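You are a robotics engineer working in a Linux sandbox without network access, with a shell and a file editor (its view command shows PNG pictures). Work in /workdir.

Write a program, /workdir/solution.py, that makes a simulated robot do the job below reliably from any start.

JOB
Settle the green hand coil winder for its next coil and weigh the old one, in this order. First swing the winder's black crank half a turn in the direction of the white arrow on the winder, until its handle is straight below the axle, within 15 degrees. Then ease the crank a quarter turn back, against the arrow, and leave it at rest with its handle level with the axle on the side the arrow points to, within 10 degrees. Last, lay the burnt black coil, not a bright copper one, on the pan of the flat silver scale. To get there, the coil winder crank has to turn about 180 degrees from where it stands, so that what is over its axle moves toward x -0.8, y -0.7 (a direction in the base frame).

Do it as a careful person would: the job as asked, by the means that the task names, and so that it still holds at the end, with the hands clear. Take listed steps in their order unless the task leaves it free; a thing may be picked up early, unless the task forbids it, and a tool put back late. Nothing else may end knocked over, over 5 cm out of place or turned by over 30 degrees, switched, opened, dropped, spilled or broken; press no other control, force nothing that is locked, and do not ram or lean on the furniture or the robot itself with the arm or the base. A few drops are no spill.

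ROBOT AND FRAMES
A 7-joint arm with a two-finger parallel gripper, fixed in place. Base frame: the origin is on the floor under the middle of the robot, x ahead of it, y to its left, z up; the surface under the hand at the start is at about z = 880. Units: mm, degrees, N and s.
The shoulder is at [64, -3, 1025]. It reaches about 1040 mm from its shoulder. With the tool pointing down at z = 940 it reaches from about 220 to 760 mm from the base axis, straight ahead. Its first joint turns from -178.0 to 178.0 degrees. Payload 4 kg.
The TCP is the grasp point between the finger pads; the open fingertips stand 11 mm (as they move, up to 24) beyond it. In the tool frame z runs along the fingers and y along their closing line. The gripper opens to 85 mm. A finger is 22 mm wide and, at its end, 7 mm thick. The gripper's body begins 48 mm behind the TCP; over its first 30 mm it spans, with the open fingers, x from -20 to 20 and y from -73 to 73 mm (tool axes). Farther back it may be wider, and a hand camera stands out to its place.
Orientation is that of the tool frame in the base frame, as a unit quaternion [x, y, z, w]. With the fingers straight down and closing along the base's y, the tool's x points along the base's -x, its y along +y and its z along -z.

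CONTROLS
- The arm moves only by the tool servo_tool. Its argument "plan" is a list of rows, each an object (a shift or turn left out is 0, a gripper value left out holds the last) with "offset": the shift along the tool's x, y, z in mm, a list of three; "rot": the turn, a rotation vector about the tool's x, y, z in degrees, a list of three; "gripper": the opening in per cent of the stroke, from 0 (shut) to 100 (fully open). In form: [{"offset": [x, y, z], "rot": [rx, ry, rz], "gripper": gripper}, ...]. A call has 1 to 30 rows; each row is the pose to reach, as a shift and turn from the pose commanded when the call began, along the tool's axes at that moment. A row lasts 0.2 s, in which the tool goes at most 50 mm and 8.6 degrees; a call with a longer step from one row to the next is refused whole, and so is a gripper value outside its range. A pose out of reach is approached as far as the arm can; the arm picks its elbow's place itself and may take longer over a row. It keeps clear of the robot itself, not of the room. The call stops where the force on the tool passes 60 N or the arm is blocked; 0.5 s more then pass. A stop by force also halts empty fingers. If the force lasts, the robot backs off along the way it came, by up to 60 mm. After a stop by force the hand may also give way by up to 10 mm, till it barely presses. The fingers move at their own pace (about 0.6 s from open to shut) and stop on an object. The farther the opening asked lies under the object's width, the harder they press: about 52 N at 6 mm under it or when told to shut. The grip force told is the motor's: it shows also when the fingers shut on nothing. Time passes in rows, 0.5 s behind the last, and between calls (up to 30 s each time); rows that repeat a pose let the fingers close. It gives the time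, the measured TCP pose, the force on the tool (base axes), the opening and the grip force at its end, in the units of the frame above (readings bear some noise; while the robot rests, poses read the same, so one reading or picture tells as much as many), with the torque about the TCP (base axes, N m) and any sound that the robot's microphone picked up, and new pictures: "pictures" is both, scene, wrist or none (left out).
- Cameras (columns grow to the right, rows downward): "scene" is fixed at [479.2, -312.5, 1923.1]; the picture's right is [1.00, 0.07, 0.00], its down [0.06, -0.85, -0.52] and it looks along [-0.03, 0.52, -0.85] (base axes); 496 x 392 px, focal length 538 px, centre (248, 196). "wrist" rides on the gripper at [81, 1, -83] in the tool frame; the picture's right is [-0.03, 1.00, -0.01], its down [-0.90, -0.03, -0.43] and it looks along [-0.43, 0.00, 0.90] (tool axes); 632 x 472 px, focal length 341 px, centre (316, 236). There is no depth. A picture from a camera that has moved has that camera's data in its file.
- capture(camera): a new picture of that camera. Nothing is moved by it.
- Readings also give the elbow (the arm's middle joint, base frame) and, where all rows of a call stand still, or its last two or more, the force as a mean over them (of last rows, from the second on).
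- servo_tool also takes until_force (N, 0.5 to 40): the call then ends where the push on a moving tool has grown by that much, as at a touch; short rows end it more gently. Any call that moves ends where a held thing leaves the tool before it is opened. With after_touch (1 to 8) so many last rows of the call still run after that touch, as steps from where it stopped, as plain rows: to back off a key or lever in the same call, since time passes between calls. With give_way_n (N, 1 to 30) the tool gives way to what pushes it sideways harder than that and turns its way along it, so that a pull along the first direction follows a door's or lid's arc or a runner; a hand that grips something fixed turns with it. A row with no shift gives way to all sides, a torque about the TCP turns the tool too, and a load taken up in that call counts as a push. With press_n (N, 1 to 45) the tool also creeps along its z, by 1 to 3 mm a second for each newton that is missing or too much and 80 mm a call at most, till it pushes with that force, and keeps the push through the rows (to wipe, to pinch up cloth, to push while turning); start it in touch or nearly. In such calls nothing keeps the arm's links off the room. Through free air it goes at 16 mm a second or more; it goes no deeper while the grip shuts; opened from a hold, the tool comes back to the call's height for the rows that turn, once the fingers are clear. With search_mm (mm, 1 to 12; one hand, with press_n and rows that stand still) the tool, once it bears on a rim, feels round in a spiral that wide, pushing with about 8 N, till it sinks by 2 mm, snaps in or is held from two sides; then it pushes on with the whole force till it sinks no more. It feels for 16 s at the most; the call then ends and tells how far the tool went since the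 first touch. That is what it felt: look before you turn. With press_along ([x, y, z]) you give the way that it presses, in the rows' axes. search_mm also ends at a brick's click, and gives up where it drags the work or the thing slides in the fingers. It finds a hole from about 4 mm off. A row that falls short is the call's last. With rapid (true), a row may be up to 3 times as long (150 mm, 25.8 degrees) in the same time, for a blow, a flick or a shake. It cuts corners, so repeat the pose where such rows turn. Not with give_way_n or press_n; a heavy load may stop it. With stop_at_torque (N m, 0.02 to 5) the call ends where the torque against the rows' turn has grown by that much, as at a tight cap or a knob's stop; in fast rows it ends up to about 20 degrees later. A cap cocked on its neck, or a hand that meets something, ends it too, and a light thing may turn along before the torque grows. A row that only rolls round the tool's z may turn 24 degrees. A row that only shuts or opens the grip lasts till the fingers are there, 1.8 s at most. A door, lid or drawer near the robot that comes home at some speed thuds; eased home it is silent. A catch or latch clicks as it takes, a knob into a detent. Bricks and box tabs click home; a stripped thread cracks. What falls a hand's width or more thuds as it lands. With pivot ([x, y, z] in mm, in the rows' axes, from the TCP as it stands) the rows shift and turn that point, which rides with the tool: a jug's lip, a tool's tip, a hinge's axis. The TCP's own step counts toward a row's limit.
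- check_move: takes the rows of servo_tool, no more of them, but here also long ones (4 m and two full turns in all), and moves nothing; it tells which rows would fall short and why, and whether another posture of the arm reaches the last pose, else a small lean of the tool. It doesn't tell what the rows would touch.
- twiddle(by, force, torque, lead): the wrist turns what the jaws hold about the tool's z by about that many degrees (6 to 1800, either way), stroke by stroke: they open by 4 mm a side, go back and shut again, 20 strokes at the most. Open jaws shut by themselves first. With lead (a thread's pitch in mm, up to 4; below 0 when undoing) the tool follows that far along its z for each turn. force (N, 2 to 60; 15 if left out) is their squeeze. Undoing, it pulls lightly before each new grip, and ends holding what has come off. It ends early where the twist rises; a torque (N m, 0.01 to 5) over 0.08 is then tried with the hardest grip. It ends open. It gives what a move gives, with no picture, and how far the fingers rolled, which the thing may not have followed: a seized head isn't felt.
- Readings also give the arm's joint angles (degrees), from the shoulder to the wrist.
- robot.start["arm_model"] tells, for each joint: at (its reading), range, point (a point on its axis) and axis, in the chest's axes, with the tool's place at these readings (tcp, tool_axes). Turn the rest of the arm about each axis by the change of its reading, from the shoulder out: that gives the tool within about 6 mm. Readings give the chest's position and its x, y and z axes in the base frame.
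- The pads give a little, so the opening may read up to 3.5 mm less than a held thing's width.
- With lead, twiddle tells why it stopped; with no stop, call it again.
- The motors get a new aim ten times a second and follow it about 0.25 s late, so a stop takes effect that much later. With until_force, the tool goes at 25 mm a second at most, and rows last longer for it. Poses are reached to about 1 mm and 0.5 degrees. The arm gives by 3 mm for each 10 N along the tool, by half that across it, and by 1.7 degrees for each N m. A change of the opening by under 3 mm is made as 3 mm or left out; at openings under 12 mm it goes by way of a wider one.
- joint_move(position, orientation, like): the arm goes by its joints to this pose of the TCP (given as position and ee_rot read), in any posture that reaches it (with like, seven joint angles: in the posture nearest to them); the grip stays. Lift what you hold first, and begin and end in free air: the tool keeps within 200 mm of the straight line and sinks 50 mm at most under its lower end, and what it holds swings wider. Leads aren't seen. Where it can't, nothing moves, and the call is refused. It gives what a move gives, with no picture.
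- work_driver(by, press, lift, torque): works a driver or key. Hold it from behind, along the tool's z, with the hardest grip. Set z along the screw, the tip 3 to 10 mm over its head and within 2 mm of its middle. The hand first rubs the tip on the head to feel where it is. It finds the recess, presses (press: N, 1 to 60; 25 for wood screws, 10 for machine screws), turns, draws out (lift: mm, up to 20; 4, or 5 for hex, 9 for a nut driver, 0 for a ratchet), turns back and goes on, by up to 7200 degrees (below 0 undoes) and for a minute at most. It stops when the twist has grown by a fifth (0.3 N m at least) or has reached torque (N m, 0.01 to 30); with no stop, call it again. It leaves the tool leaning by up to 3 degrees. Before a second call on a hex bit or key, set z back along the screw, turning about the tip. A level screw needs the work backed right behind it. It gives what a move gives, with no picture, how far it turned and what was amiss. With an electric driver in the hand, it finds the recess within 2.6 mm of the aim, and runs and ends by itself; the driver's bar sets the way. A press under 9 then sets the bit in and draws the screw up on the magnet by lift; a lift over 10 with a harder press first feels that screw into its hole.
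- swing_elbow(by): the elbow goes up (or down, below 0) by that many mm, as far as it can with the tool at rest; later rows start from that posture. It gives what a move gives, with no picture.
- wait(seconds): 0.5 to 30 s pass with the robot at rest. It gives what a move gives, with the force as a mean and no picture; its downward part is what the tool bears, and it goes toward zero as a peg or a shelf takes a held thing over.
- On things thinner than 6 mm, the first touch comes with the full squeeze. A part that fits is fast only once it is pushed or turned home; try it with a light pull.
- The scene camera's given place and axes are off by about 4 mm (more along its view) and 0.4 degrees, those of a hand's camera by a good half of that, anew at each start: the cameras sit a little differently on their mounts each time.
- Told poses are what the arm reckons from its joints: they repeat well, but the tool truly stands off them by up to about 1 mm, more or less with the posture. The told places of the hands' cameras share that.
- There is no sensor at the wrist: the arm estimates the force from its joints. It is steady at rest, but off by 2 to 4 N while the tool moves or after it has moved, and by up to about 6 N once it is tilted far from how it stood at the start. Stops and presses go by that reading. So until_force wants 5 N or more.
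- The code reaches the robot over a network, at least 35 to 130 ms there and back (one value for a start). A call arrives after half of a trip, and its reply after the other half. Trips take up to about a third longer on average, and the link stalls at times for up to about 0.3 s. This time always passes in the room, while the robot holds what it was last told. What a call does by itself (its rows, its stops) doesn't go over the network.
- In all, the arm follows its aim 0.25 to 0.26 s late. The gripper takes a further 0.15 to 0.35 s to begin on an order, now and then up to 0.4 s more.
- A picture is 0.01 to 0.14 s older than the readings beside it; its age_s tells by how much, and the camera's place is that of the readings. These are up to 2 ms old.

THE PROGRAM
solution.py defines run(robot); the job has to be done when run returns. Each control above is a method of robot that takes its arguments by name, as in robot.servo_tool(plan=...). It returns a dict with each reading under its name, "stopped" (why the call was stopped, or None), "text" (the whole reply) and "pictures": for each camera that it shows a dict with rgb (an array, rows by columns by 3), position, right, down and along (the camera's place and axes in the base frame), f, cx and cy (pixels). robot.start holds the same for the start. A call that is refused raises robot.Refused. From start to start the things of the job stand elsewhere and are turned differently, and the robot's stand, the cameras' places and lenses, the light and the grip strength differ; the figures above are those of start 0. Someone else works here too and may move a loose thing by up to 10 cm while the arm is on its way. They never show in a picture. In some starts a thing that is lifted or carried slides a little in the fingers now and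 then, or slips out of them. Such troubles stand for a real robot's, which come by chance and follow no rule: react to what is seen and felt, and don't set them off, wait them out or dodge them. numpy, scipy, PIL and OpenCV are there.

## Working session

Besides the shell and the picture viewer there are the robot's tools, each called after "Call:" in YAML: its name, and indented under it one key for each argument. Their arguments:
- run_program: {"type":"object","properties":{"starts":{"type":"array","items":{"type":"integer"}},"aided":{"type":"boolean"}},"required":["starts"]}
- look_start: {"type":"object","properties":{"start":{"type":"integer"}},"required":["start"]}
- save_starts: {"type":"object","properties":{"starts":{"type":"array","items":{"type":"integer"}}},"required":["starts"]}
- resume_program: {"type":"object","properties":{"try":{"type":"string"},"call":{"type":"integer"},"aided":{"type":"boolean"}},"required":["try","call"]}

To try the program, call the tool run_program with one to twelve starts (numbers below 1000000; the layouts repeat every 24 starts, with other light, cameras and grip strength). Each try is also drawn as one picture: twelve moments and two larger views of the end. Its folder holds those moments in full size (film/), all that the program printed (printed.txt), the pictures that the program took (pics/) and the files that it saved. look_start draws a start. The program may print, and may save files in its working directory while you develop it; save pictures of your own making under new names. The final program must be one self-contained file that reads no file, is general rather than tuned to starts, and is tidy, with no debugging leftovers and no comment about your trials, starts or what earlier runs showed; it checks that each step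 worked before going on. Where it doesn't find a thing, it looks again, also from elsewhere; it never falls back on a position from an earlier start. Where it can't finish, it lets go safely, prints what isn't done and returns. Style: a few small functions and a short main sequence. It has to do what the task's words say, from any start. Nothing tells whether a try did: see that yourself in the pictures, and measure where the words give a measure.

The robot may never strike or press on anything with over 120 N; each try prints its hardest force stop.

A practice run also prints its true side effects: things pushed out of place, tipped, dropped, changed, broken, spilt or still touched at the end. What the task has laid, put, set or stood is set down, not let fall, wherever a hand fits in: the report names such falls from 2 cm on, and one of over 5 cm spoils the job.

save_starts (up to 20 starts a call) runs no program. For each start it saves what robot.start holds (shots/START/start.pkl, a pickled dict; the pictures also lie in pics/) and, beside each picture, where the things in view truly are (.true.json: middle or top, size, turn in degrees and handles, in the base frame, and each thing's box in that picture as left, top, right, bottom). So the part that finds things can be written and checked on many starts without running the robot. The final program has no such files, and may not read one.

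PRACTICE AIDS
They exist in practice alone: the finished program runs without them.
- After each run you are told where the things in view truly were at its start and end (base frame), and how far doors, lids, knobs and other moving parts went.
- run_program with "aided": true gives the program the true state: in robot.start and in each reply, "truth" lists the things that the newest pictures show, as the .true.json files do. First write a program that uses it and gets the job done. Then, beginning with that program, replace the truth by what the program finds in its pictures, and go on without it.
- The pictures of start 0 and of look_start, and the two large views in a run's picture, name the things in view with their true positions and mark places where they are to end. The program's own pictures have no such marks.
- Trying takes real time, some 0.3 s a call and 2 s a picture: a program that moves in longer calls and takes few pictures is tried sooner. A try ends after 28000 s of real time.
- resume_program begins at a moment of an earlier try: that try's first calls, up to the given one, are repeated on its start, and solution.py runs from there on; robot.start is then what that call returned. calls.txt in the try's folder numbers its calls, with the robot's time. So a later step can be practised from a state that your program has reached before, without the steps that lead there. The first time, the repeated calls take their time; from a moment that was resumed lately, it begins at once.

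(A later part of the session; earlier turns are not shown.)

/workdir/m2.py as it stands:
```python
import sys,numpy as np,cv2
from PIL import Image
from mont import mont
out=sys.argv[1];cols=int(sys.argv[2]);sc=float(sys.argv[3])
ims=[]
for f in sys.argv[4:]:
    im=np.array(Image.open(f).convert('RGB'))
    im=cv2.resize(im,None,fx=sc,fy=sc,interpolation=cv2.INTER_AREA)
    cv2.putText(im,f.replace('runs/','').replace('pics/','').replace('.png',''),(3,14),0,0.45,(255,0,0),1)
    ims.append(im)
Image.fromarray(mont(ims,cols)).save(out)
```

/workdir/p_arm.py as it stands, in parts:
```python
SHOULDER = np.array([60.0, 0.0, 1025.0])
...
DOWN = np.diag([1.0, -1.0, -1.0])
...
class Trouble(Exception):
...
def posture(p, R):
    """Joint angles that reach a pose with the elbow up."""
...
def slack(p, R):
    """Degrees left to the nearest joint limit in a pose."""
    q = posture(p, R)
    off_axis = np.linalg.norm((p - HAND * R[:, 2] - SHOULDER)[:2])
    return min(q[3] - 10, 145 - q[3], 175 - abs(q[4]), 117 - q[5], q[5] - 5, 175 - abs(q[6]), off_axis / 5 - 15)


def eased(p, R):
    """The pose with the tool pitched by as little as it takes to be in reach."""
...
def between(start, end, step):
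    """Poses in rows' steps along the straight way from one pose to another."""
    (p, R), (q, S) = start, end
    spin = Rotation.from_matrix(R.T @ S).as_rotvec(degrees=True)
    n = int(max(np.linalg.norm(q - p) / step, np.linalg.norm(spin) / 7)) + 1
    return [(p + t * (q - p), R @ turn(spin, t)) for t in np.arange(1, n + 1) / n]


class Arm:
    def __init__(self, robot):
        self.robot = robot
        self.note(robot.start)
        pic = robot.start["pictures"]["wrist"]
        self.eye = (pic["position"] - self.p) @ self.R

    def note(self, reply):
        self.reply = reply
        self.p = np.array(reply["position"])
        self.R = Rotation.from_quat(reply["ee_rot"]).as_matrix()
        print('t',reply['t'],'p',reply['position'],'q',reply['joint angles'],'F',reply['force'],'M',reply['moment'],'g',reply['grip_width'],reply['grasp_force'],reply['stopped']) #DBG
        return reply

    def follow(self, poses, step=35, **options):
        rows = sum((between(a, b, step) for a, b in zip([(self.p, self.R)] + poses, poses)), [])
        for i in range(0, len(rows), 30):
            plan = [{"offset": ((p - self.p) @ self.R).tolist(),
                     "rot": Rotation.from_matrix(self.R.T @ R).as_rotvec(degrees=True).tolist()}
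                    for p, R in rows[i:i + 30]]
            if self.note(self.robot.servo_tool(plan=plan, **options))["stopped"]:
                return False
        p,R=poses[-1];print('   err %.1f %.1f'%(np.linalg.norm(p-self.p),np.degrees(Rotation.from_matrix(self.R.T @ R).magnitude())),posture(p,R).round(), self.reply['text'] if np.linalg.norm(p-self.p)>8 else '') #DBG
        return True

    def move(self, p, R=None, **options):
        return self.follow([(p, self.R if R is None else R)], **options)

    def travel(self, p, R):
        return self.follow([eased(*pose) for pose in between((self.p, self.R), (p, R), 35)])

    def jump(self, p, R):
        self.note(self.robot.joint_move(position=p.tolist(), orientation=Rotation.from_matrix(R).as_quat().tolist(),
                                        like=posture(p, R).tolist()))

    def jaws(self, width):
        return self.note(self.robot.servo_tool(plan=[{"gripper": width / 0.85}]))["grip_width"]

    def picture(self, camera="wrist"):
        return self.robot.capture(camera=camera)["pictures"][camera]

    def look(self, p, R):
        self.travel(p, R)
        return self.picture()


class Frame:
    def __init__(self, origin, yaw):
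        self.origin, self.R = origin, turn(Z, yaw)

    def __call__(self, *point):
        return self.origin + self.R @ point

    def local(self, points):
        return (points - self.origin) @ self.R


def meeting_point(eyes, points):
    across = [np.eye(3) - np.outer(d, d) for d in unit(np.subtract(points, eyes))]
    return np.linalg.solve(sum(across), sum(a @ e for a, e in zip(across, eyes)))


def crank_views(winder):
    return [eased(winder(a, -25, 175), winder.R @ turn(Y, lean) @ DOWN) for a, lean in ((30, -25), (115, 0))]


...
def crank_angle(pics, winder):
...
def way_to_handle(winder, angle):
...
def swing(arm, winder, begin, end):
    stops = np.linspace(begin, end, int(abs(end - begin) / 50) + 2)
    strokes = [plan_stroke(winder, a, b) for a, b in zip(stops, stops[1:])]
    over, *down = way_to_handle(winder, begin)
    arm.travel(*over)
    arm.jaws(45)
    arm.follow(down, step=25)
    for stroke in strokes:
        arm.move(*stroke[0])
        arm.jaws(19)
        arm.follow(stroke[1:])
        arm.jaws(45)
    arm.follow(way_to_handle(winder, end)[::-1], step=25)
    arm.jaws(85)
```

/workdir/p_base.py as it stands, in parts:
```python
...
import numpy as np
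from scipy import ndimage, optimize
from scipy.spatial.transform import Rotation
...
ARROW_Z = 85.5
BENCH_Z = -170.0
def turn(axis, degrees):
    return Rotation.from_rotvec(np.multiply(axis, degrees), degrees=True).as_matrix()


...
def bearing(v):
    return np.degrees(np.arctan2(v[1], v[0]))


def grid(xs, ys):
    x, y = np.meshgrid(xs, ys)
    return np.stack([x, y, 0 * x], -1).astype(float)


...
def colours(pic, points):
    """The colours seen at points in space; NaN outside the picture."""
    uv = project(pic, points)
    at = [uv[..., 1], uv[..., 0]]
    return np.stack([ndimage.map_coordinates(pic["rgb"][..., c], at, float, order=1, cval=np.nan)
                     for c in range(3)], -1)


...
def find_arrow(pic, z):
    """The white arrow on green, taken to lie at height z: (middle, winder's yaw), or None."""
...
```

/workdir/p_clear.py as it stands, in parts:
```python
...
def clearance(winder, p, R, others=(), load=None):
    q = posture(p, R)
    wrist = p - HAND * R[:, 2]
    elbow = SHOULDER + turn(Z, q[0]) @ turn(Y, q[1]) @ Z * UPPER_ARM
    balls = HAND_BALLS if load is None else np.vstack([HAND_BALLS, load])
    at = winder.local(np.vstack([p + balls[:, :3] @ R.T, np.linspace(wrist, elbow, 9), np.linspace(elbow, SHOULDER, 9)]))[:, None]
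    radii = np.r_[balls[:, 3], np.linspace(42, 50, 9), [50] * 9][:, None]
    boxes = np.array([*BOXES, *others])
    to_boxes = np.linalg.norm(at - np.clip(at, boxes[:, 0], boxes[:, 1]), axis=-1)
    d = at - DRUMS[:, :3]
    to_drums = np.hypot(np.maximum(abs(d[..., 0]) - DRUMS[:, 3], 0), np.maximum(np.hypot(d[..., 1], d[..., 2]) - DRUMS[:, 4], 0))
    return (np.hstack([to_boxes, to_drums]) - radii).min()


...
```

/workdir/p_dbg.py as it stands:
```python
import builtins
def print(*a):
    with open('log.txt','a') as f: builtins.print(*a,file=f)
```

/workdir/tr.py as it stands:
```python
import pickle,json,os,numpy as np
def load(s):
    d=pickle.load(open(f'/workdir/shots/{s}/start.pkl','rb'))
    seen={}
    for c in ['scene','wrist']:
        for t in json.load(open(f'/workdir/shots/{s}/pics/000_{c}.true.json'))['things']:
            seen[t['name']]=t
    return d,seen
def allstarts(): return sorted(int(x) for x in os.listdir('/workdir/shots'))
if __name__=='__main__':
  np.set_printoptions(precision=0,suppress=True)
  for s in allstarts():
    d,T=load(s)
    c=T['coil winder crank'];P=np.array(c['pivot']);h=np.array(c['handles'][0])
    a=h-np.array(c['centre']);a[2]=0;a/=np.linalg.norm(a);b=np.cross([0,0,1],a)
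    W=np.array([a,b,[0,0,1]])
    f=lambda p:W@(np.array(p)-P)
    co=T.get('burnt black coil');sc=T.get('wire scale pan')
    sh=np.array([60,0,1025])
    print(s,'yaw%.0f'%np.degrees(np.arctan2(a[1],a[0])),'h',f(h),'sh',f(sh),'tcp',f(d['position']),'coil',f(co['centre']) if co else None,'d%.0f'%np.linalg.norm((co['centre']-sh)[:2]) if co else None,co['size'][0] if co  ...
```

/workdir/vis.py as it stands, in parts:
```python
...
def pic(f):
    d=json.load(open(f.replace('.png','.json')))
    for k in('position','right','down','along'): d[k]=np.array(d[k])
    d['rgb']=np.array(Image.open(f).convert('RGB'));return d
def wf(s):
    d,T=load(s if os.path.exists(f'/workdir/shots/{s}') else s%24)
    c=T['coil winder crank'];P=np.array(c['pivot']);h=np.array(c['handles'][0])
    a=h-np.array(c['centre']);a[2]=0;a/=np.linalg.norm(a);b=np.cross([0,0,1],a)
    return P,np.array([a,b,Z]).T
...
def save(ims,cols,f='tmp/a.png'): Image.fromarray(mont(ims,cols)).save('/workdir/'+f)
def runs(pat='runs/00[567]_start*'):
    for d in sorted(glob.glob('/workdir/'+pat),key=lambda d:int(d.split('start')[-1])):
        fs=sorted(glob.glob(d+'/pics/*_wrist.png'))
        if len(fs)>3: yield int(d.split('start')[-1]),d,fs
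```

View /workdir/start0/pics/000_scene.png

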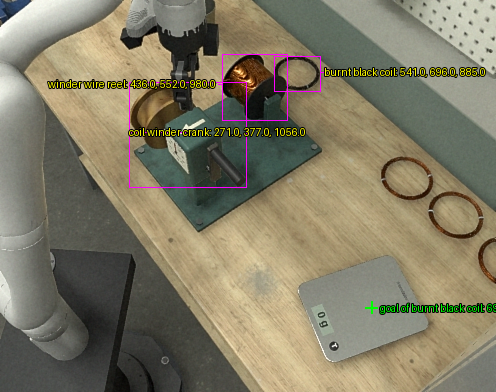

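```bash
cd /workdir && python3 tr.py; cat t_clear.py; cat shots/4/pics/000_scene.true.json; cat mont.py
```

```text
0 yaw-49 h [115.   1.  80.] sh [  47. -406.  -25.] tcp [ -4.   8. 190.] coil [-160.  414. -165.] d846 122.0 pan [ 414.  122. -153.] d643 0.0 [60.0, 0.0, -128.4] [0.0, 0.0, 1024.9]
1 yaw-142 h [115.   1.  80.] sh [ -42. -390.  -16.] tcp [178. -93. 190.] coil [-284.  381. -165.] d808 122.0 pan [ 314.   52. -152.] d568 0.0 [60.0, 0.0, -128.4] [0.2, 0.1, 1024.8]
2 yaw-130 h [116.   0.  80.] sh [-202. -498.  -25.] tcp [ 180. -389.  191.] coil [-274.  273. -164.] d774 122.0 pan [ 413.    6. -152.] d795 0.0 [60.0, 0.0, -128.4] [-0.0, -0.1, 1024.8]
3 yaw-86 h [115.  -0.  80.] sh [ 163. -319.  -19.] tcp [132.  -3. 220.] coil [-155.  373. -165.] d761 122.0 pan [ 413.  105. -152.] d492 0.0 [60.0, 0.0, -128.4] [0.2, -0.1, 1024.7]
4 yaw-85 h [114.  -0.  80.] sh [ 222. -505.  -23.] tcp [ 170. -191.  190.] coil [-448.  387. -165.] d1115 122.0 pan [ 314.   47. -153.] d560 0.0 [60.0, 0.0, -128.4] [-0.0, -0.1, 1024.9]
5 yaw-135 h [115.  -0.  80.] sh [-103. -398.  -22.] tcp [ 105. -102.  217.] coil [-283.  354. -164.] d773 122.0 pan [ 354.   46. -152.] d637 0.0 [60.0, 0.0, -128.4] [0.0, 0.1, 1024.8]
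6 yaw-133 h [115.  -0.  80.] sh [  35. -478.  -26.] tcp [-134. -209.  190.] coil [-342.  224. -164.] d797 122.0 pan [ 316.   37. -152.] d586 0.0 [60.0, 0.0, -128.4] [0.1, 0.0, 1024.8]
7 yaw-91 h [115.   1.  80.] sh [ -79. -400.  -31.] tcp [-159.  -92.  190.] coil [-224.  404. -165.] d817 122.0 pan [ 403.  107. -153.] d699 0.0 [60.0, 0.0, -128.4] [0.1, -0.1, 1024.7]
8 yaw-136 h [115.   1.  80.] sh [ -18. -394.  -23.] tcp [ 309. -188.  191.] coil [-297.  343. -164.] d787 122.0 pan [ 308.   43. -152.] d545 0.0 [60.0, 0.0, -128.4] [-0.1, 0.1, 1024.8]
9 yaw-89 h [115.   0.  80.] sh [ 199. -231.  -34.] tcp [-111.  -76.  190.] coil [-246.  370. -164.] d748 122.0 pan [ 391.  119. -152.] d399 0.0 [60.0, 0.0, -128.4] [-0.0, 0.1, 1024.7]
10 yaw-85 h [114.  -0.  80.] sh [ 120. -396.  -30.] tcp [ 20. -92. 190.] coil [-297.  436. -165.] d931 122.0 pan [ 410.  135. -152.] d605 0.0 [60.0, 0.0, -128.4] [0.1, 0.1, 1024.7]
11 yaw-93 h [115.  -0.  80.] sh [ -67. -486.  -21.] tcp [ 184. -262.  190.] coil [-266.   38. -164.] d560 122.0 pan [ 316.   52. -152.] d660 0.0 [60.0, 0.0, -128.4] [0.0, -0.1, 1024.9]
12 yaw-85 h [116.   0.  80.] sh [ -66. -468.  -27.] tcp [ 102. -194.  190.] coil [-273.  265. -165.] d761 122.0 pan [ 403.   11. -152.] d670 0.0 [60.0, 0.0, -128.4] [-0.1, 0.0, 1024.9]
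13 yaw-48 h [114.   0.  80.] sh [  34. -331.  -24.] tcp [-131.  -21.  190.] coil [-311.  397. -165.] d805 122.0 pan [ 407.  154. -152.] d612 0.0 [60.0, 0.0, -128.4] [-0.1, 0.2, 1024.6]
14 yaw-132 h [115.  -0.  80.] sh [ 308. -295.  -19.] tcp [132. -32. 226.] coil [-142.  392. -165.] d820 122.0 pan [ 405.  130. -152.] d436 0.0 [60.0, 0.0, -128.4] [-0.0, -0.0, 1025.0]
15 yaw-46 h [115.  -1.  80.] sh [ 143. -345.  -24.] tcp [206. -27. 229.] coil [-257.  333. -165.] d787 122.0 pan [ 406.   19. -152.] d449 0.0 [60.0, 0.0, -128.4] [-0.1, 0.1, 1024.8]
16 yaw-88 h [115.   0.  80.] sh [  92. -341.  -30.] tcp [200. -42. 190.] coil [-234.  350. -165.] d764 122.0 pan [ 404.  108. -152.] d547 0.0 [60.0, 0.0, -128.4] [-0.0, 0.1, 1024.9]
17 yaw-129 h [115.  -0.  80.] sh [-113. -389.  -25.] tcp [-150.  -66.  190.] coil [-294.  284. -165.] d696 122.0 pan [ 398.  128. -153.] d727 0.0 [60.0, 0.0, -128.4] [-0.0, 0.0, 1024.7]
18 yaw-97 h [115.  -0.  80.] sh [ 190. -238.  -34.] tcp [ 40.  44. 190.] coil [-260.  379. -165.] d764 122.0 pan [ 311.   31. -152.] d295 0.0 [60.0, 0.0, -128.4] [0.0, 0.0, 1024.9]
19 yaw-39 h [115.   0.  80.] sh [ 103. -660.  -21.] tcp [ 277. -393.  190.] coil [-268.  -12. -165.] d747 122.0 pan [ 323.   56. -152.] d749 0.0 [60.0, 0.0, -128.4] [-0.0, -0.1, 1024.8]
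20 yaw-141 h [115.  -0.  80.] sh [ -19. -388.  -25.] tcp [-66. -13. 190.] coil [-290.  328. -164.] d766 122.0 pan [ 405.  164. -152.] d696 0.0 [60.0, 0.0, -128.4] [0.0, 0.1, 1024.8]
21 yaw-43 h [115.  -0.  80.] sh [  57. -390.  -30.] tcp [ -8.  28. 190.] coil [-278.  292. -165.] d760 122.0 pan [ 431.   38. -152.] d569 0.0 [60.0, 0.0, -128.4] [0.0, -0.2, 1024.7]
22 yaw-85 h [115.   0.  80.] sh [  70. -434.  -26.] tcp [ 379. -158.  190.] coil [-372.  419. -165.] d961 122.0 pan [ 409.   95. -152.] d627 0.0 [60.0, 0.0, -128.4] [0.1, 0.1, 1024.7]
23 yaw-85 h [115.  -1.  80.] sh [ -80. -591.  -25.] tcp [  26. -292.  191.] coil [-262.  157. -164.] d770 122.0 pan [ 390.    6. -152.] d760 0.0 [60.0, 0.0, -128.4] [-0.1, -0.0, 1024.7]
24 yaw-49 h [115.   1.  80.] sh [  47. -406.  -25.] tcp [ 24. -76. 189.] coil [-160.  414. -165.] d846 122.0 pan [ 414.  122. -153.] d643 0.0 [60.0, 0.0, -128.4] [-0.2, 0.2, 1024.8]
25 yaw-142 h [115.   1.  80.] sh [ -42. -390.  -16.] tcp [ 238. -133.  190.] coil [-284.  381. -165.] d808 122.0 pan [ 314.   52. -152.] d568 0.0 [60.0, 0.0, -128.4] [-0.0, 0.1, 1024.8]
28 yaw-85 h [115.  -0.  80.] sh [ 223. -505.  -23.] tcp [ 110. -205.  232.] coil [-447.  385. -165.] d1114 122.0 pan [ 315.   47. -153.] d560 0.0 [60.0, 0.0, -128.4] [0.1, 0.0, 1024.9]
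34 yaw-85 h [114.  -0.  80.] sh [ 120. -396.  -30.] tcp [-58. -36. 190.] coil [-298.  436. -165.] d931 122.0 pan [ 409.  135. -152.] d604 0.0 [60.0, 0.0, -128.4] [0.0, -0.1, 1024.8]
52 yaw-85 h [114.  -0.  80.] sh [ 222. -505.  -23.] tcp [-108. -238.  189.] coil [-448.  387. -165.] d1115 122.0 pan [ 314.   47. -153.] d560 0.0 [60.0, 0.0, -128.4] [-0.1, 0.2, 1024.9]
76 yaw-85 h [114.  -0.  80.] sh [ 222. -505.  -23.] tcp [ 237. -189.  217.] coil [-448.  387. -165.] d1115 122.0 pan [ 314.   47. -153.] d560 0.0 [60.0, 0.0, -128.4] [0.0, -0.0, 1024.8]
exec(open('p_base.py').read()+open('p_arm.py').read()+open('p_clear.py').read())
from vis import wf,load,allstarts,save
np.set_printoptions(precision=0,suppress=True,linewidth=200)
ims=[]
for s in (14,0,9,8):
    d=load(s)[0];c=d['pictures']['scene'];p=np.array(d['position']);R=Rotation.from_quat(d['ee_rot']).as_matrix()
    k=2.2;im=cv2.resize(c['rgb'],None,fx=k,fy=k)
    for b in HAND_BALLS:
        x=p+R@b[:3];u=(project(c,x)+.5)*k
        cv2.circle(im,tuple(u.astype(int)),int(k*b[3]*c['f']/((x-c['position'])@c['along'])),(255,0,255))
    u=((project(c,p)+.5)*k).astype(int);im=np.pad(im,((400,400),(400,400),(0,0)))
    ims.append(im[u[1]+20:u[1]+460,u[0]+200:u[0]+600])
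save(ims,4)
for s in range(24):
    P,W=wf(s);w=Frame(P,bearing(W[:,0]));c=np.array(load(s)[1]['burnt black coil']['centre']);az=bearing(c-SHOULDER);o=''
    for tilt in range(0,75,10):
        sc=lambda g:min(clearance(w,*g),slack(*g),40) if slack(*g)>0 else -99
        b=max(((y,sd) for y in range(-180,180,10) for sd in(1,-1)),key=lambda k:sc(coil_grip(c,az+k[0],tilt,k[1]))-abs(k[0])/100)
        g=coil_grip(c,az+b[0],tilt,b[1])
        o+='|%d: '%tilt+('-' if sc(g)<-90 else 'y%d c%.0f s%.0f'%(b[0],clearance(w,*g),slack(*g)))
    print(s,o)
{"time_s": 0.0, "things": [{"name": "coil winder crank", "centre": [534.0, 364.0, 1054.0], "handles": [[553.0, 152.0, 1128.0]], "moves": "turns", "axis": [0.09, -1.0, 0.0], "pivot": [543.0, 266.0, 1048.0], "now": 0.0, "shut_open": [0.0, 360.0], "box": [220, 160, 310, 261]}, {"name": "burnt black coil", "centre": [888.0, 747.0, 883.0], "size": [122.0, 122.0, 11.0], "yaw": 115.0, "tilt": 0, "foot_top_z": [877.0, 888.0], "box": [33, 267, 81, 300]}, {"name": "wire scale pan", "top": [618.0, -43.0, 895.0], "size": [146.0, 140.0], "yaw": -77.0}, {"name": "turn counter hand", "centre": [499.0, 263.0, 1091.0], "moves": "turns", "axis": [1.0, 0.09, 0.0], "pivot": [500.0, 263.0, 1088.0], "now": 0.0, "shut_open": [0.0, 360.0]}, {"name": "wire scale tare button", "centre": [530.0, -120.0, 897.0], "handles": [[530.0, -120.0, 898.0]], "moves": "slides", "axis": [0.0, 0.0, -1.0], "now": -0.0, "shut_open": [0.0, 2.0]}, {"name": "wire scale", "centre": [601.0, -47.0, 886.0], "size": [170.0, 220.0, 18.0], "yaw": -77.0, "tilt": 0, "foot_top_z": [877.0, 895.0], "box": [294, 185, 356, 225]}]}import pickle,sys,numpy as np,cv2
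from PIL import Image
def mont(ims,cols):
    h=max(i.shape[0] for i in ims);w=max(i.shape[1] for i in ims)
    rows=(len(ims)+cols-1)//cols
    o=np.zeros((rows*h,cols*w,3),np.uint8)
    for k,i in enumerate(ims):
        o[k//cols*h:k//cols*h+i.shape[0],k%cols*w:k%cols*w+i.shape[1]]=i
    return o
if __name__=='__main__':
  for cam in ['scene','wrist']:
    for g in range(2):
        ims=[]
        for s in range(g*8,g*8+8):
            d=pickle.load(open(f'shots/{s}/start.pkl','rb'))
            im=d['pictures'][cam]['rgb'].copy()
            cv2.putText(im,str(s),(5,25),0,0.9,(255,0,0),2)
            ims.append(im)
        Image.fromarray(mont(ims,3)).save(f'tmp/{cam}{g}.png')
```

Call:
look_start:
  start: 4

```text
t: 0.0
position: [367.9, 79.3, 1237.5]
ee_rot: [0.0, 1.0, 0.0, 0.0]
force: [0.0, 0.0, 0.0]
moment: [0.0, 0.0, 0.0]
grip_width: 85.2
grasp_force: 0.1
joint angles: [125.5, -20.7, 77.2, 69.9, 22.1, 113.3, 139.9]
elbow: [152.1, -111.0, 1420.0]
chest position: [-0.0, -0.1, 1024.9]
chest axes: [[1.0, -0.0001, 0.0], [0.0001, 1.0, 0.0], [0.0, 0.0, 1.0]]
pictures: runs/008_start4/pics/000_scene.png, runs/008_start4/pics/000_wrist.png
```

```bash
cd /workdir && python3 m2.py tmp/a.png 3 0.9 runs/008_start4/pics/000_scene.png $(ls runs/006_start4/pics/*.png | tail -4) $(ls runs/004_start4/pics/*.png | tail -1); ls runs/006_start4 runs/006_start4/film
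```

```text
runs/006_start4:
calls.txt
film
film.png
log.txt
pics
printed.txt
solution.py

runs/006_start4/film:
00_0s.png
01_14s.png
02_25s.png
03_31s.png
04_43s.png
05_51s.png
06_63s.png
07_68s.png
08_80s.png
09_86s.png
10_97s.png
11_97s.png
```

View /workdir/tmp/a.png

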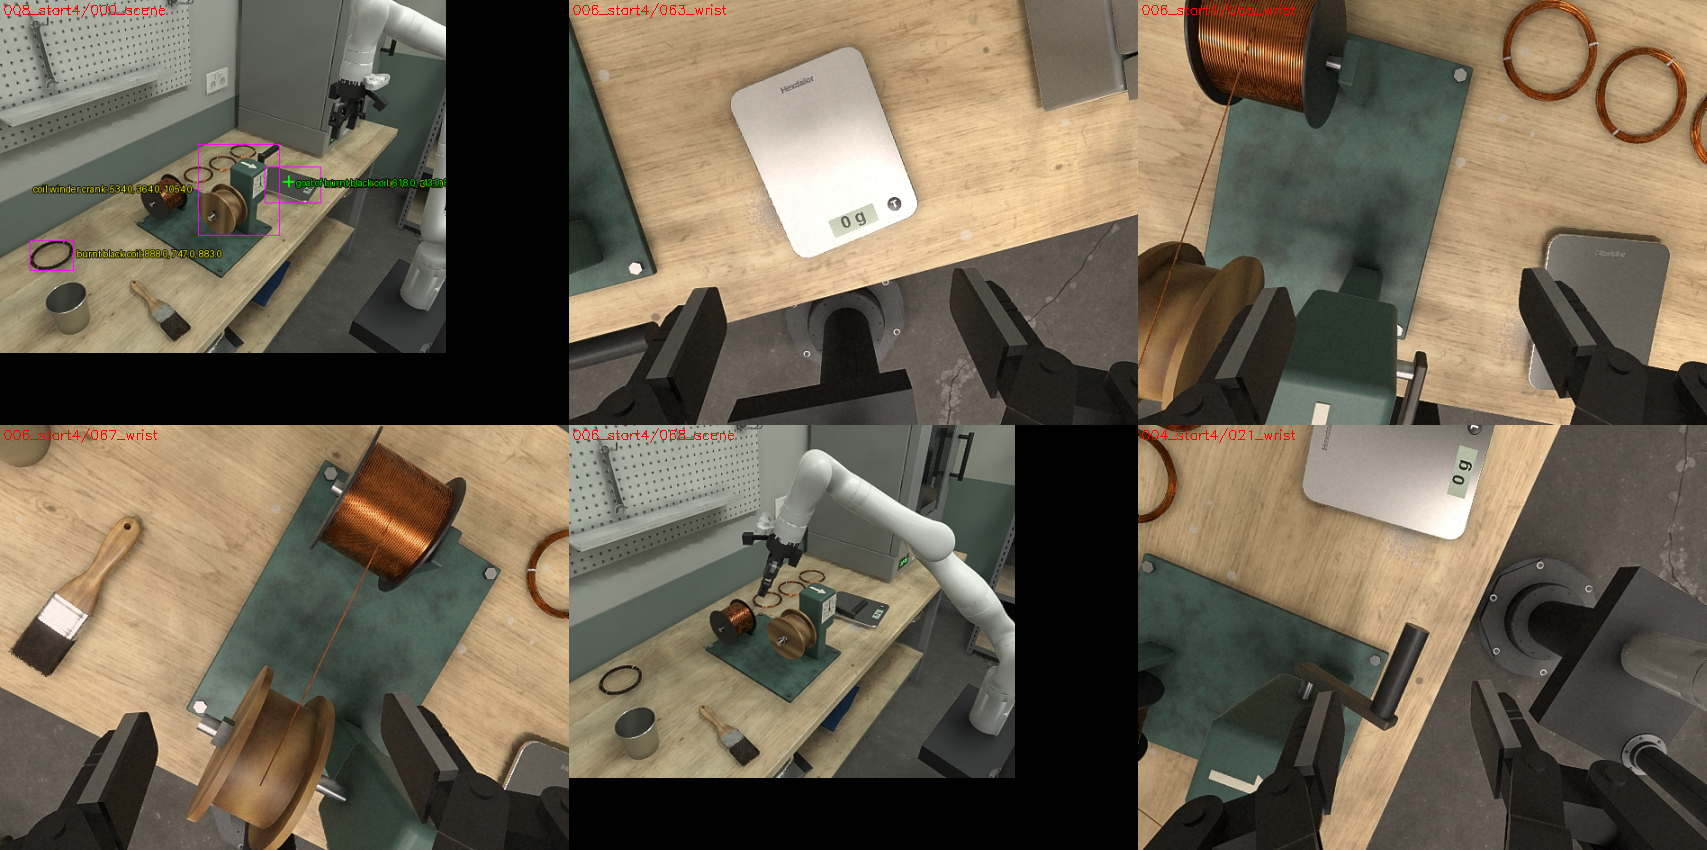

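```bash
cd /workdir && cat > p_find.py <<'EOF'


PIXEL = 2.0
BENCH = grid(np.arange(-720, 620, PIXEL), np.arange(-170, 500, PIXEL))
PATCH = grid(*[np.arange(-160, 161, PIXEL)] * 2)
EOF
cat > t_f1.py <<'EOF'
exec(open('p_base.py').read()+open('p_arm.py').read()+open('p_clear.py').read()+open('p_find.py').read())
from vis import wf,load,allstarts,save,runs,pic
import sys
ims=[]
for s,d,fs in runs():
    P,W=wf(s);w=Frame(P,bearing(W[:,0]))
    T=load(s)[1];c=w.local(np.array(T['wire scale']['centre']))
    pts=P+(grid(np.arange(-200,200,2),np.arange(200,-200,-2))+[c[0],c[1],-152])@W.T
    seen=colours(pic(fs[-3]),pts)
    r,g,b=np.moveaxis(seen,-1,0)
    ch=(r-b)/(r+b+20)
    ims.append(np.hstack([np.nan_to_num(seen).astype(np.uint8),cv2.applyColorMap(np.clip(np.nan_to_num(ch)*700+50,0,255).astype(np.uint8),cv2.COLORMAP_JET)[...,::-1]]))
    print(s,np.nanmedian(ch).round(2),np.nanpercentile(ch[70:130,70:130],[5,50,95]).round(2))
save(ims,4)
EOF
python3 t_f1.py
```

```text
Traceback (most recent call last):
  File "/workdir/t_f1.py", line 7, in <module>
    T=load(s)[1];c=w.local(np.array(T['wire scale']['centre']))
                                    ~^^^^^^^^^^^^^^
KeyError: 'wire scale'
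```

View /workdir/tmp/a.png

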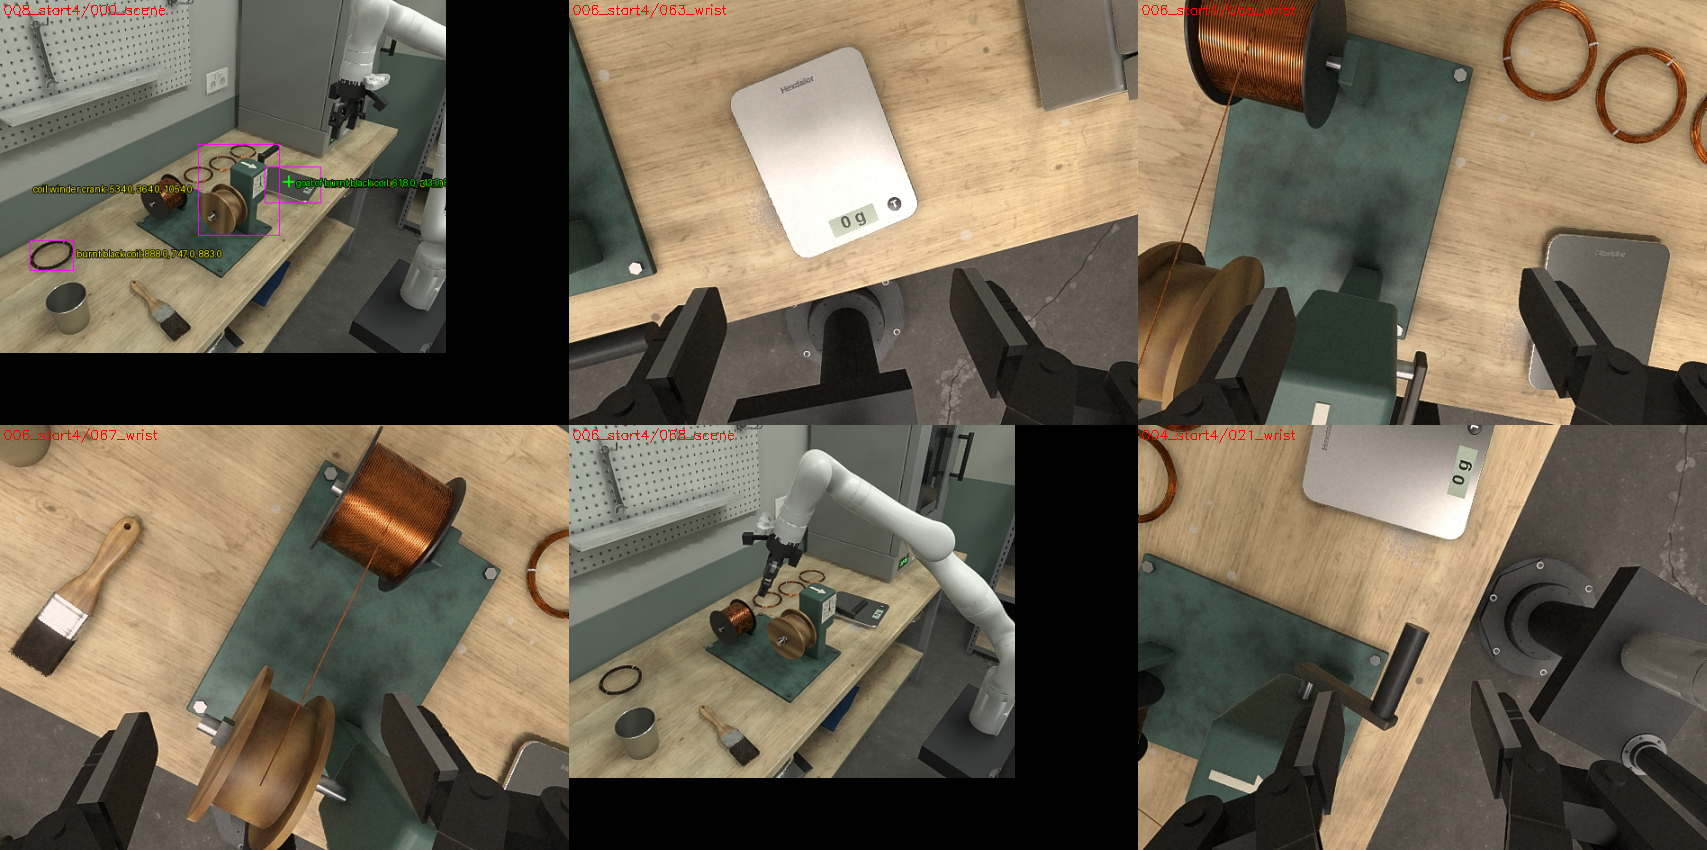

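```bash
cd /workdir && python3 - <<'EOF'
s=open('p_arm.py').read()
a=s.index('class Arm:');b=s.index('class Frame:')
s=s[:a]+'''class Arm:
    """The robot, with the pose (p, R) that it was last told to take."""

    def __init__(self, robot):
        self.robot = robot
        self.note(robot.start)
        self.eye = (robot.start["pictures"]["wrist"]["position"] - self.p) @ self.R

    def note(self, reply):
        self.reply = reply
        self.p, self.R = np.array(reply["position"]), Rotation.from_quat(reply["ee_rot"]).as_matrix()
        print('t',reply['t'],'p',reply['position'],'q',reply['joint angles'],'F',reply['force'],'M',reply['moment'],'g',reply['grip_width'],reply['grasp_force'],reply['stopped']) #DBG

    def follow(self, poses, step=35, **options):
        """Goes through the poses on straight lines; tells whether the last was reached."""
        rows = sum((between(a, b, step) for a, b in zip([(self.p, self.R)] + poses, poses)), [])
        for i in range(0, len(rows), 30):
            plan = [{"offset": ((p - self.p) @ self.R).tolist(), "rot": spin(self.R, R).tolist()}
                    for p, R in rows[i:i + 30]]
            self.note(self.robot.servo_tool(plan=plan, **options))
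            p, R = rows[i:i + 30][-1]
            print('   err %.1f %.1f'%(norm(p-self.p),norm(spin(self.R,R))),posture(p,R).round(), self.reply['text'].replace('\\n',' ') if norm(p-self.p)>8 and not self.reply['stopped'] else '') #DBG
            if self.reply["stopped"] or norm(p - self.p) > 8 or norm(spin(self.R, R)) > 5:
                return False
            self.p, self.R = p, R
        return True

    def go(self, *poses, step=35):
        if not self.follow(list(poses), step):
            raise Trouble("the arm was held up on its way")

    def travel(self, p, R):
        self.go(*[eased(*pose) for pose in between((self.p, self.R), (p, R), 35)[:-1]], (p, R))

    def unwind(self, p, R):
        """Takes a pose with the wrist unrolled and, if there is a way, with the elbow up."""
        roll = self.reply["joint angles"][6]
        self.follow([(self.p, self.R @ turn(Z, -roll * part)) for part in (0.5, 1)])
        for _ in range(2):
            try:
                return self.note(self.robot.joint_move(position=p.tolist(), like=posture(p, R).tolist(),
                                                       orientation=Rotation.from_matrix(R).as_quat().tolist()))
            except self.robot.Refused:
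                print('REFUSED') #DBG
                self.follow([(p, R)])

    def jaws(self, width):
        pose = self.p, self.R
        self.note(self.robot.servo_tool(plan=[{"gripper": width / 0.85}]))
        if not self.reply["stopped"]:
            self.p, self.R = pose
        return self.reply["grip_width"]

    def picture(self, camera="wrist"):
        self.note(self.robot.capture(camera=camera))
        return self.reply["pictures"][camera]

    def look(self, p, R):
        self.travel(p, R)
        return self.picture()


'''+s[b:]
s=s.replace('''    spin = Rotation.from_matrix(R.T @ S).as_rotvec(degrees=True)
    n = int(max(np.linalg.norm(q - p) / step, np.linalg.norm(spin) / 7)) + 1
    return [(p + t * (q - p), R @ turn(spin, t)) for t in np.arange(1, n + 1) / n]''','''    about = spin(R, S)
    n = int(max(norm(q - p) / step, norm(about) / 7)) + 1
    return [(p + t * (q - p), R @ turn(about, t)) for t in np.arange(1, n + 1) / n]''')
s=s.replace("arm.follow(down, step=25)","arm.go(*down, step=25)").replace("arm.move(*stroke[0])","arm.go(stroke[0])").replace("arm.follow(way_to_handle(winder, end)[::-1], step=25)","arm.go(*way_to_handle(winder, end)[::-1], step=25)")
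s=s.replace('np.linalg.norm','norm')
open('p_arm.py','w').write(s)
s=open('p_base.py').read()
s=s.replace("from scipy import ndimage","from numpy.linalg import norm\nfrom scipy import ndimage").replace('np.linalg.norm','norm')
s=s.replace('''    return Rotation.from_rotvec(np.multiply(axis, degrees), degrees=True).as_matrix()
''','''    return cv2.Rodrigues(np.radians(axis * degrees))[0]


def spin(R, S):
    """The rotation vector, in R's axes, that turns R into S."""
    return Rotation.from_matrix(R.T @ S).as_rotvec(degrees=True)
''')
open('p_base.py','w').write(s)
s=open('p_clear.py').read().replace('np.linalg.norm','norm')
s+='''

def view_of(arm, winder, spot, height=450):
    """A pose from which the hand's camera looks down on a spot, as steeply as it can."""
    def view(slant):
        R = turn(Z, bearing(spot - SHOULDER)) @ DOWN @ turn(Y, slant)
        return spot + R[:, 2] * height / R[2, 2] - R @ turn(Y, 15) @ arm.eye, R @ turn(Y, 15)

    return max(map(view, sorted(range(-30, 65, 5), key=abs)),
               key=lambda pose: min(40, 5 * slack(*pose), clearance(winder, *pose)))
'''
open('p_clear.py','w').write(s)
EOF
cat > p_main.py <<'EOF'


def run(robot):
    arm = Arm(robot)
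    for pic in robot.start["pictures"].values():
        found = find_arrow(pic, 1135)
        if found:
            break
    else:
        print('NOARROW');return
    winder = Frame(found[0] - ARROW_Z * Z, found[1])
    arm.unwind(*crank_views(winder)[0])
    pics = [arm.look(*view) for view in crank_views(winder)]
    arrows = [find_arrow(pic, 1135) for pic in pics]
    winder = Frame(meeting_point([p['position'] for p in pics], [a[0] for a in arrows]) - ARROW_Z * Z, bearing(sum(turn(Z, a[1]) @ X for a in arrows)))
    print('WINDER',winder.origin.round(1).tolist(),bearing(winder.R[:,0]))
    angle = crank_angle(pics, winder)
    for goal in (180, 90):
        swing(arm, winder, angle, goal)
        angle = crank_angle([arm.look(*view) for view in crank_views(winder)[::-1]], winder)
    for spot in ((360,60),(-300,270)):
        arm.look(*view_of(arm, winder, winder(*spot,BENCH_Z)))
    arm.picture('scene')
EOF
cat > mk.sh <<'EOF'
cd /workdir; cat p_dbg.py p_base.py p_arm.py p_clear.py p_find.py p_main.py > solution.py; python3 -c "import solution"
EOF
sh mk.sh
```

```text
(no output)
```

Call:
run_program:
  starts: [15,4]

```text
start 15: the program crashed; ended at 5 s after 6 calls; force stops 0; side effects: none; picture: runs/009_start15/film.png
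truly, at the start (base frame, mm): coil winder crank middle [142.0, 412.0, 1055.0], turned to 0.0 degrees (shut 0.0, open 360.0); burnt black coil middle [272.0, 758.0, 884.0], turned 76.0 degrees; wire scale pan top [505.0, 62.0, 897.0], turned -45.0 degrees; wire scale middle [492.0, 49.0, 888.0], turned -45.0 degrees
truly, at the end (base frame, mm): coil winder crank middle [142.0, 412.0, 1055.0], turned to 0.0 degrees (shut 0.0, open 360.0); burnt black coil middle [272.0, 758.0, 884.0], turned 76.0 degrees; wire scale pan top [505.0, 62.0, 897.0], turned -45.0 degrees; turn counter hand middle [178.0, 312.0, 1092.0], turned to 0.0 degrees (shut 0.0, open 360.0); wire scale middle [492.0, 49.0, 888.0], turned -45.0 degrees
truly, parts that move: coil winder crank turns from 0 (shut) to 360 (open) degrees: 0 at the start, 0 to 0 on the way, 0 at the end; turn counter hand turns from 0 (shut) to 360 (open) degrees: 0 at the start, 0 to 0 on the way, 0 at the end
Traceback (most recent call last):
  File "solution.py", line 358, in run
    pics = [arm.look(*view) for view in crank_views(winder)]
            ~~~~~~~~^^^^^^^
  File "solution.py", line 207, in look
    self.travel(p, R)
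    ~~~~~~~~~~~^^^^^^
  File "solution.py", line 181, in travel
    self.go(*[eased(*pose) for pose in between((self.p, self.R), (p, R), 35)[:-1]], (p, R))
    ~~~~~~~^^^^^^^^^^^^^^^^^^^^^^^^^^^^^^^^^^^^^^^^^^^^^^^^^^^^^^^^^^^^^^^^^^^^^^^^^^^^^^^^
  File "solution.py", line 178, in go
    raise Trouble("the arm was held up on its way")
<run_path>.Trouble: the arm was held up on its way

start 4: the program crashed; ended at 19 s after 4 calls; force stops 0; side effects: none; picture: runs/009_start4/film.png
truly, at the start (base frame, mm): coil winder crank middle [534.0, 364.0, 1054.0], turned to 0.0 degrees (shut 0.0, open 360.0); burnt black coil middle [888.0, 747.0, 883.0], turned 115.0 degrees; wire scale pan top [618.0, -43.0, 895.0], turned -77.0 degrees; turn counter hand middle [499.0, 263.0, 1091.0], turned to 0.0 degrees (shut 0.0, open 360.0); wire scale tare button middle [530.0, -120.0, 897.0], slid to -0.0 (shut 0.0, open 2.0); wire scale middle [601.0, -47.0, 886.0], turned -77.0 degrees
truly, at the end (base frame, mm): coil winder crank middle [534.0, 364.0, 1054.0], turned to 0.0 degrees (shut 0.0, open 360.0); burnt black coil middle [888.0, 747.0, 883.0], turned 115.0 degrees; wire scale pan top [618.0, -43.0, 895.0], turned -77.0 degrees; turn counter hand middle [499.0, 263.0, 1091.0], turned to 0.0 degrees (shut 0.0, open 360.0); winder wire reel middle [771.0, 408.0, 978.0], turned to 0.0 degrees (shut 0.0, open 360.0)
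truly, parts that move: coil winder crank turns from 0 (shut) to 360 (open) degrees: 0 at the start, 0 to 0 on the way, 0 at the end; turn counter hand turns from 0 (shut) to 360 (open) degrees: 0 at the start, 0 to 0 on the way, 0 at the end; wire scale tare button slides from 0 (shut) to 2 (open) mm: -0 at the start, -0 to -0 on the way, -0 at the end; winder wire reel turns from 0 (shut) to 360 (open) degrees: 0 at the start, 0 to 0 on the way, 0 at the end
Traceback (most recent call last):
  File "solution.py", line 358, in run
    pics = [arm.look(*view) for view in crank_views(winder)]
            ~~~~~~~~^^^^^^^
  File "solution.py", line 208, in look
    return self.picture()
           ~~~~~~~~~~~~^^
  File "solution.py", line 203, in picture
    self.note(self.robot.capture(camera=camera))
    ~~~~~~~~~^^^^^^^^^^^^^^^^^^^^^^^^^^^^^^^^^^^
  File "solution.py", line 159, in note
    self.p, self.R = np.array(reply["position"]), Rotation.from_quat(reply["ee_rot"]).as_matrix()
                              ~~~~~^^^^^^^^^^^^
KeyError: 'position'
```

```bash
cd /workdir && cat runs/009_start15/log.txt runs/009_start15/calls.txt | cut -c1-700; cat runs/009_start4/log.txt
```

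```text
t 0.0 p [333.3, 174.7, 1278.1] q [27.4, 6.3, -6.1, 56.3, 0.7, 117.3, 147.0] F [0.0, 0.0, 0.0] M [0.0, 0.0, 0.0] g 85.2 0.0 None
t 2.3 p [333.4, 174.2, 1278.5] q [-1.0, 9.1, -43.9, 55.5, 6.9, 117.5, 175.2] F [-0.1, 1.2, -1.0] M [-0.23, 0.06, 0.23] g 85.2 0.0 None
   err 0.6 112.6 [ 32.   6.   0.  57.  -0. 117. -65.] 
REFUSED
t 3.2 p [328.8, 177.9, 1277.5] q [0.0, 8.7, -44.3, 56.1, 7.7, 117.3, 175.8] F [0.1, -0.8, -1.2] M [0.12, -0.07, 0.0] g 85.2 0.0 None
   err 180.8 98.0 [  84.    8.    0.   70.   22.  112. -125.] t: 3.2 position: [328.8, 177.9, 1277.5] ee_rot: [-0.311, 0.95, -0.005, 0.004] force: [0.1, -0.8, -1.2] moment: [0.12, -0.07, 0.0] grip_width: 85.2 grasp_force: 0.0 joint angles: [0.0, 8.7, -44.3, 56.1, 7.7, 117.3, 175.8] elbow: [118.8, -7.1, 1440.9] out of reach, approached as far as the arm can: row 1 (row 1: joint 6, 7 at its end (1 is at the shoulder); short by 6.0 mm and 5.0 degrees) joints allow a turn about the tool's z of: [350.0, 0.0] chest position: [-0.1, 0.1, 1024.8] chest axes: [[1.0, 0.0, 0.0], [0.0, 1.0, 0.0], [0.0, 0.0, 1.0]]
REFUSED
t 4.5 p [323.7, 181.9, 1275.8] q [1.2, 8.7, -44.9, 56.6, 8.4, 117.4, 175.5] F [1.4, -0.8, -1.0] M [0.16, 0.26, 0.16] g 85.2 0.0 None
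   err 174.2 96.6 [  84.    8.    0.   70.   22.  112. -125.] t: 4.5 position: [323.7, 181.9, 1275.8] ee_rot: [-0.321, 0.947, -0.012, 0.002] force: [1.4, -0.8, -1.0] moment: [0.16, 0.26, 0.16] grip_width: 85.2 grasp_force: 0.0 joint angles: [1.2, 8.7, -44.9, 56.6, 8.4, 117.4, 175.5] elbow: [119.0, -6.1, 1440.9] out of reach, approached as far as the arm can: row 1 (row 1: joint 6, 7 at its end (1 is at the shoulder); short by 7.0 mm and 5.0 degrees) joints allow a turn about the tool's z of: [350.0, 0.0] chest position: [-0.1, 0.1, 1024.8] chest axes: [[1.0, 0.0, 0.0], [0.0, 1.0, 0.0], [0.0, 0.0, 1.0]]
t 5.3 p [319.0, 185.3, 1274.8] q [2.2, 8.3, -45.5, 57.3, 9.1, 117.2, 175.9] F [0.8, -0.4, -1.1] M [-0.02, 0.07, 0.14] g 85.2 0.1 None
   err 168.4 94.7 [  84.    8.    0.   70.   22.  112. -125.] t: 5.3 position: [319.0, 185.3, 1274.8] ee_rot: [-0.335, 0.942, -0.02, 0.004] force: [0.8, -0.4, -1.1] moment: [-0.02, 0.07, 0.14] grip_width: 85.2 grasp_force: 0.1 joint angles: [2.2, 8.3, -45.5, 57.3, 9.1, 117.2, 175.9] elbow: [115.9, -4.8, 1442.0] out of reach, approached as far as the arm can: row 1 (row 1: joint 6, 7 at its end (1 is at the shoulder); short by 7.0 mm and 5.0 degrees) joints allow a turn about the tool's z of: [350.0, 0.0] chest position: [-0.1, 0.1, 1024.8] chest axes: [[1.0, 0.0, 0.0], [0.0, 1.0, 0.0], [0.0, 0.0, 1.0]]
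1 2.3 s servo_tool
2 3.2 s servo_tool
3 4.5 s servo_tool
4 5.3 s servo_tool
t 0.0 p [367.9, 79.3, 1237.5] q [125.5, -20.7, 77.2, 69.9, 22.1, 113.3, 139.9] F [0.0, 0.0, 0.0] M [0.0, 0.0, 0.0] g 85.2 0.1 None
t 2.2 p [367.2, 79.9, 1235.8] q [131.9, -29.2, 67.1, 70.7, 30.9, 117.6, 175.2] F [0.6, -0.3, -0.3] M [0.22, -0.04, -0.01] g 85.2 0.0 None
   err 1.9 92.6 [ 14.   3.   0.  68.  -0. 109. -55.] 
t 17.9 p [527.5, 247.9, 1224.3] q [41.8, 31.0, 1.0, 36.2, 24.8, 109.2, -121.1] F [1.0, 0.7, -1.7] M [-0.17, 0.08, 0.02] g 85.2 0.1 None
t 18.6 p [527.4, 247.7, 1224.6] q [41.8, 30.9, 1.0, 36.3, 24.8, 109.2, -121.1] F [1.2, 0.8, -1.2] M [-0.2, 0.12, 0.02] g 85.2 0.1 None
   err 0.4 0.1 [  42.   31.    0.   36.   25.  109. -122.] 
```

```bash
cd /workdir && python3 - <<'EOF'
s=open('p_arm.py').read()
s=s.replace("turn(Z, -roll * part)","turn(Z, roll * part)")
s=s.replace('''        self.note(self.robot.capture(camera=camera))
        return self.reply["pictures"][camera]''','''        self.note(self.reply)
        return self.robot.capture(camera=camera)["pictures"][camera]''')
open('p_arm.py','w').write(s)
EOF
sh mk.sh
```

```text
(no output)
```

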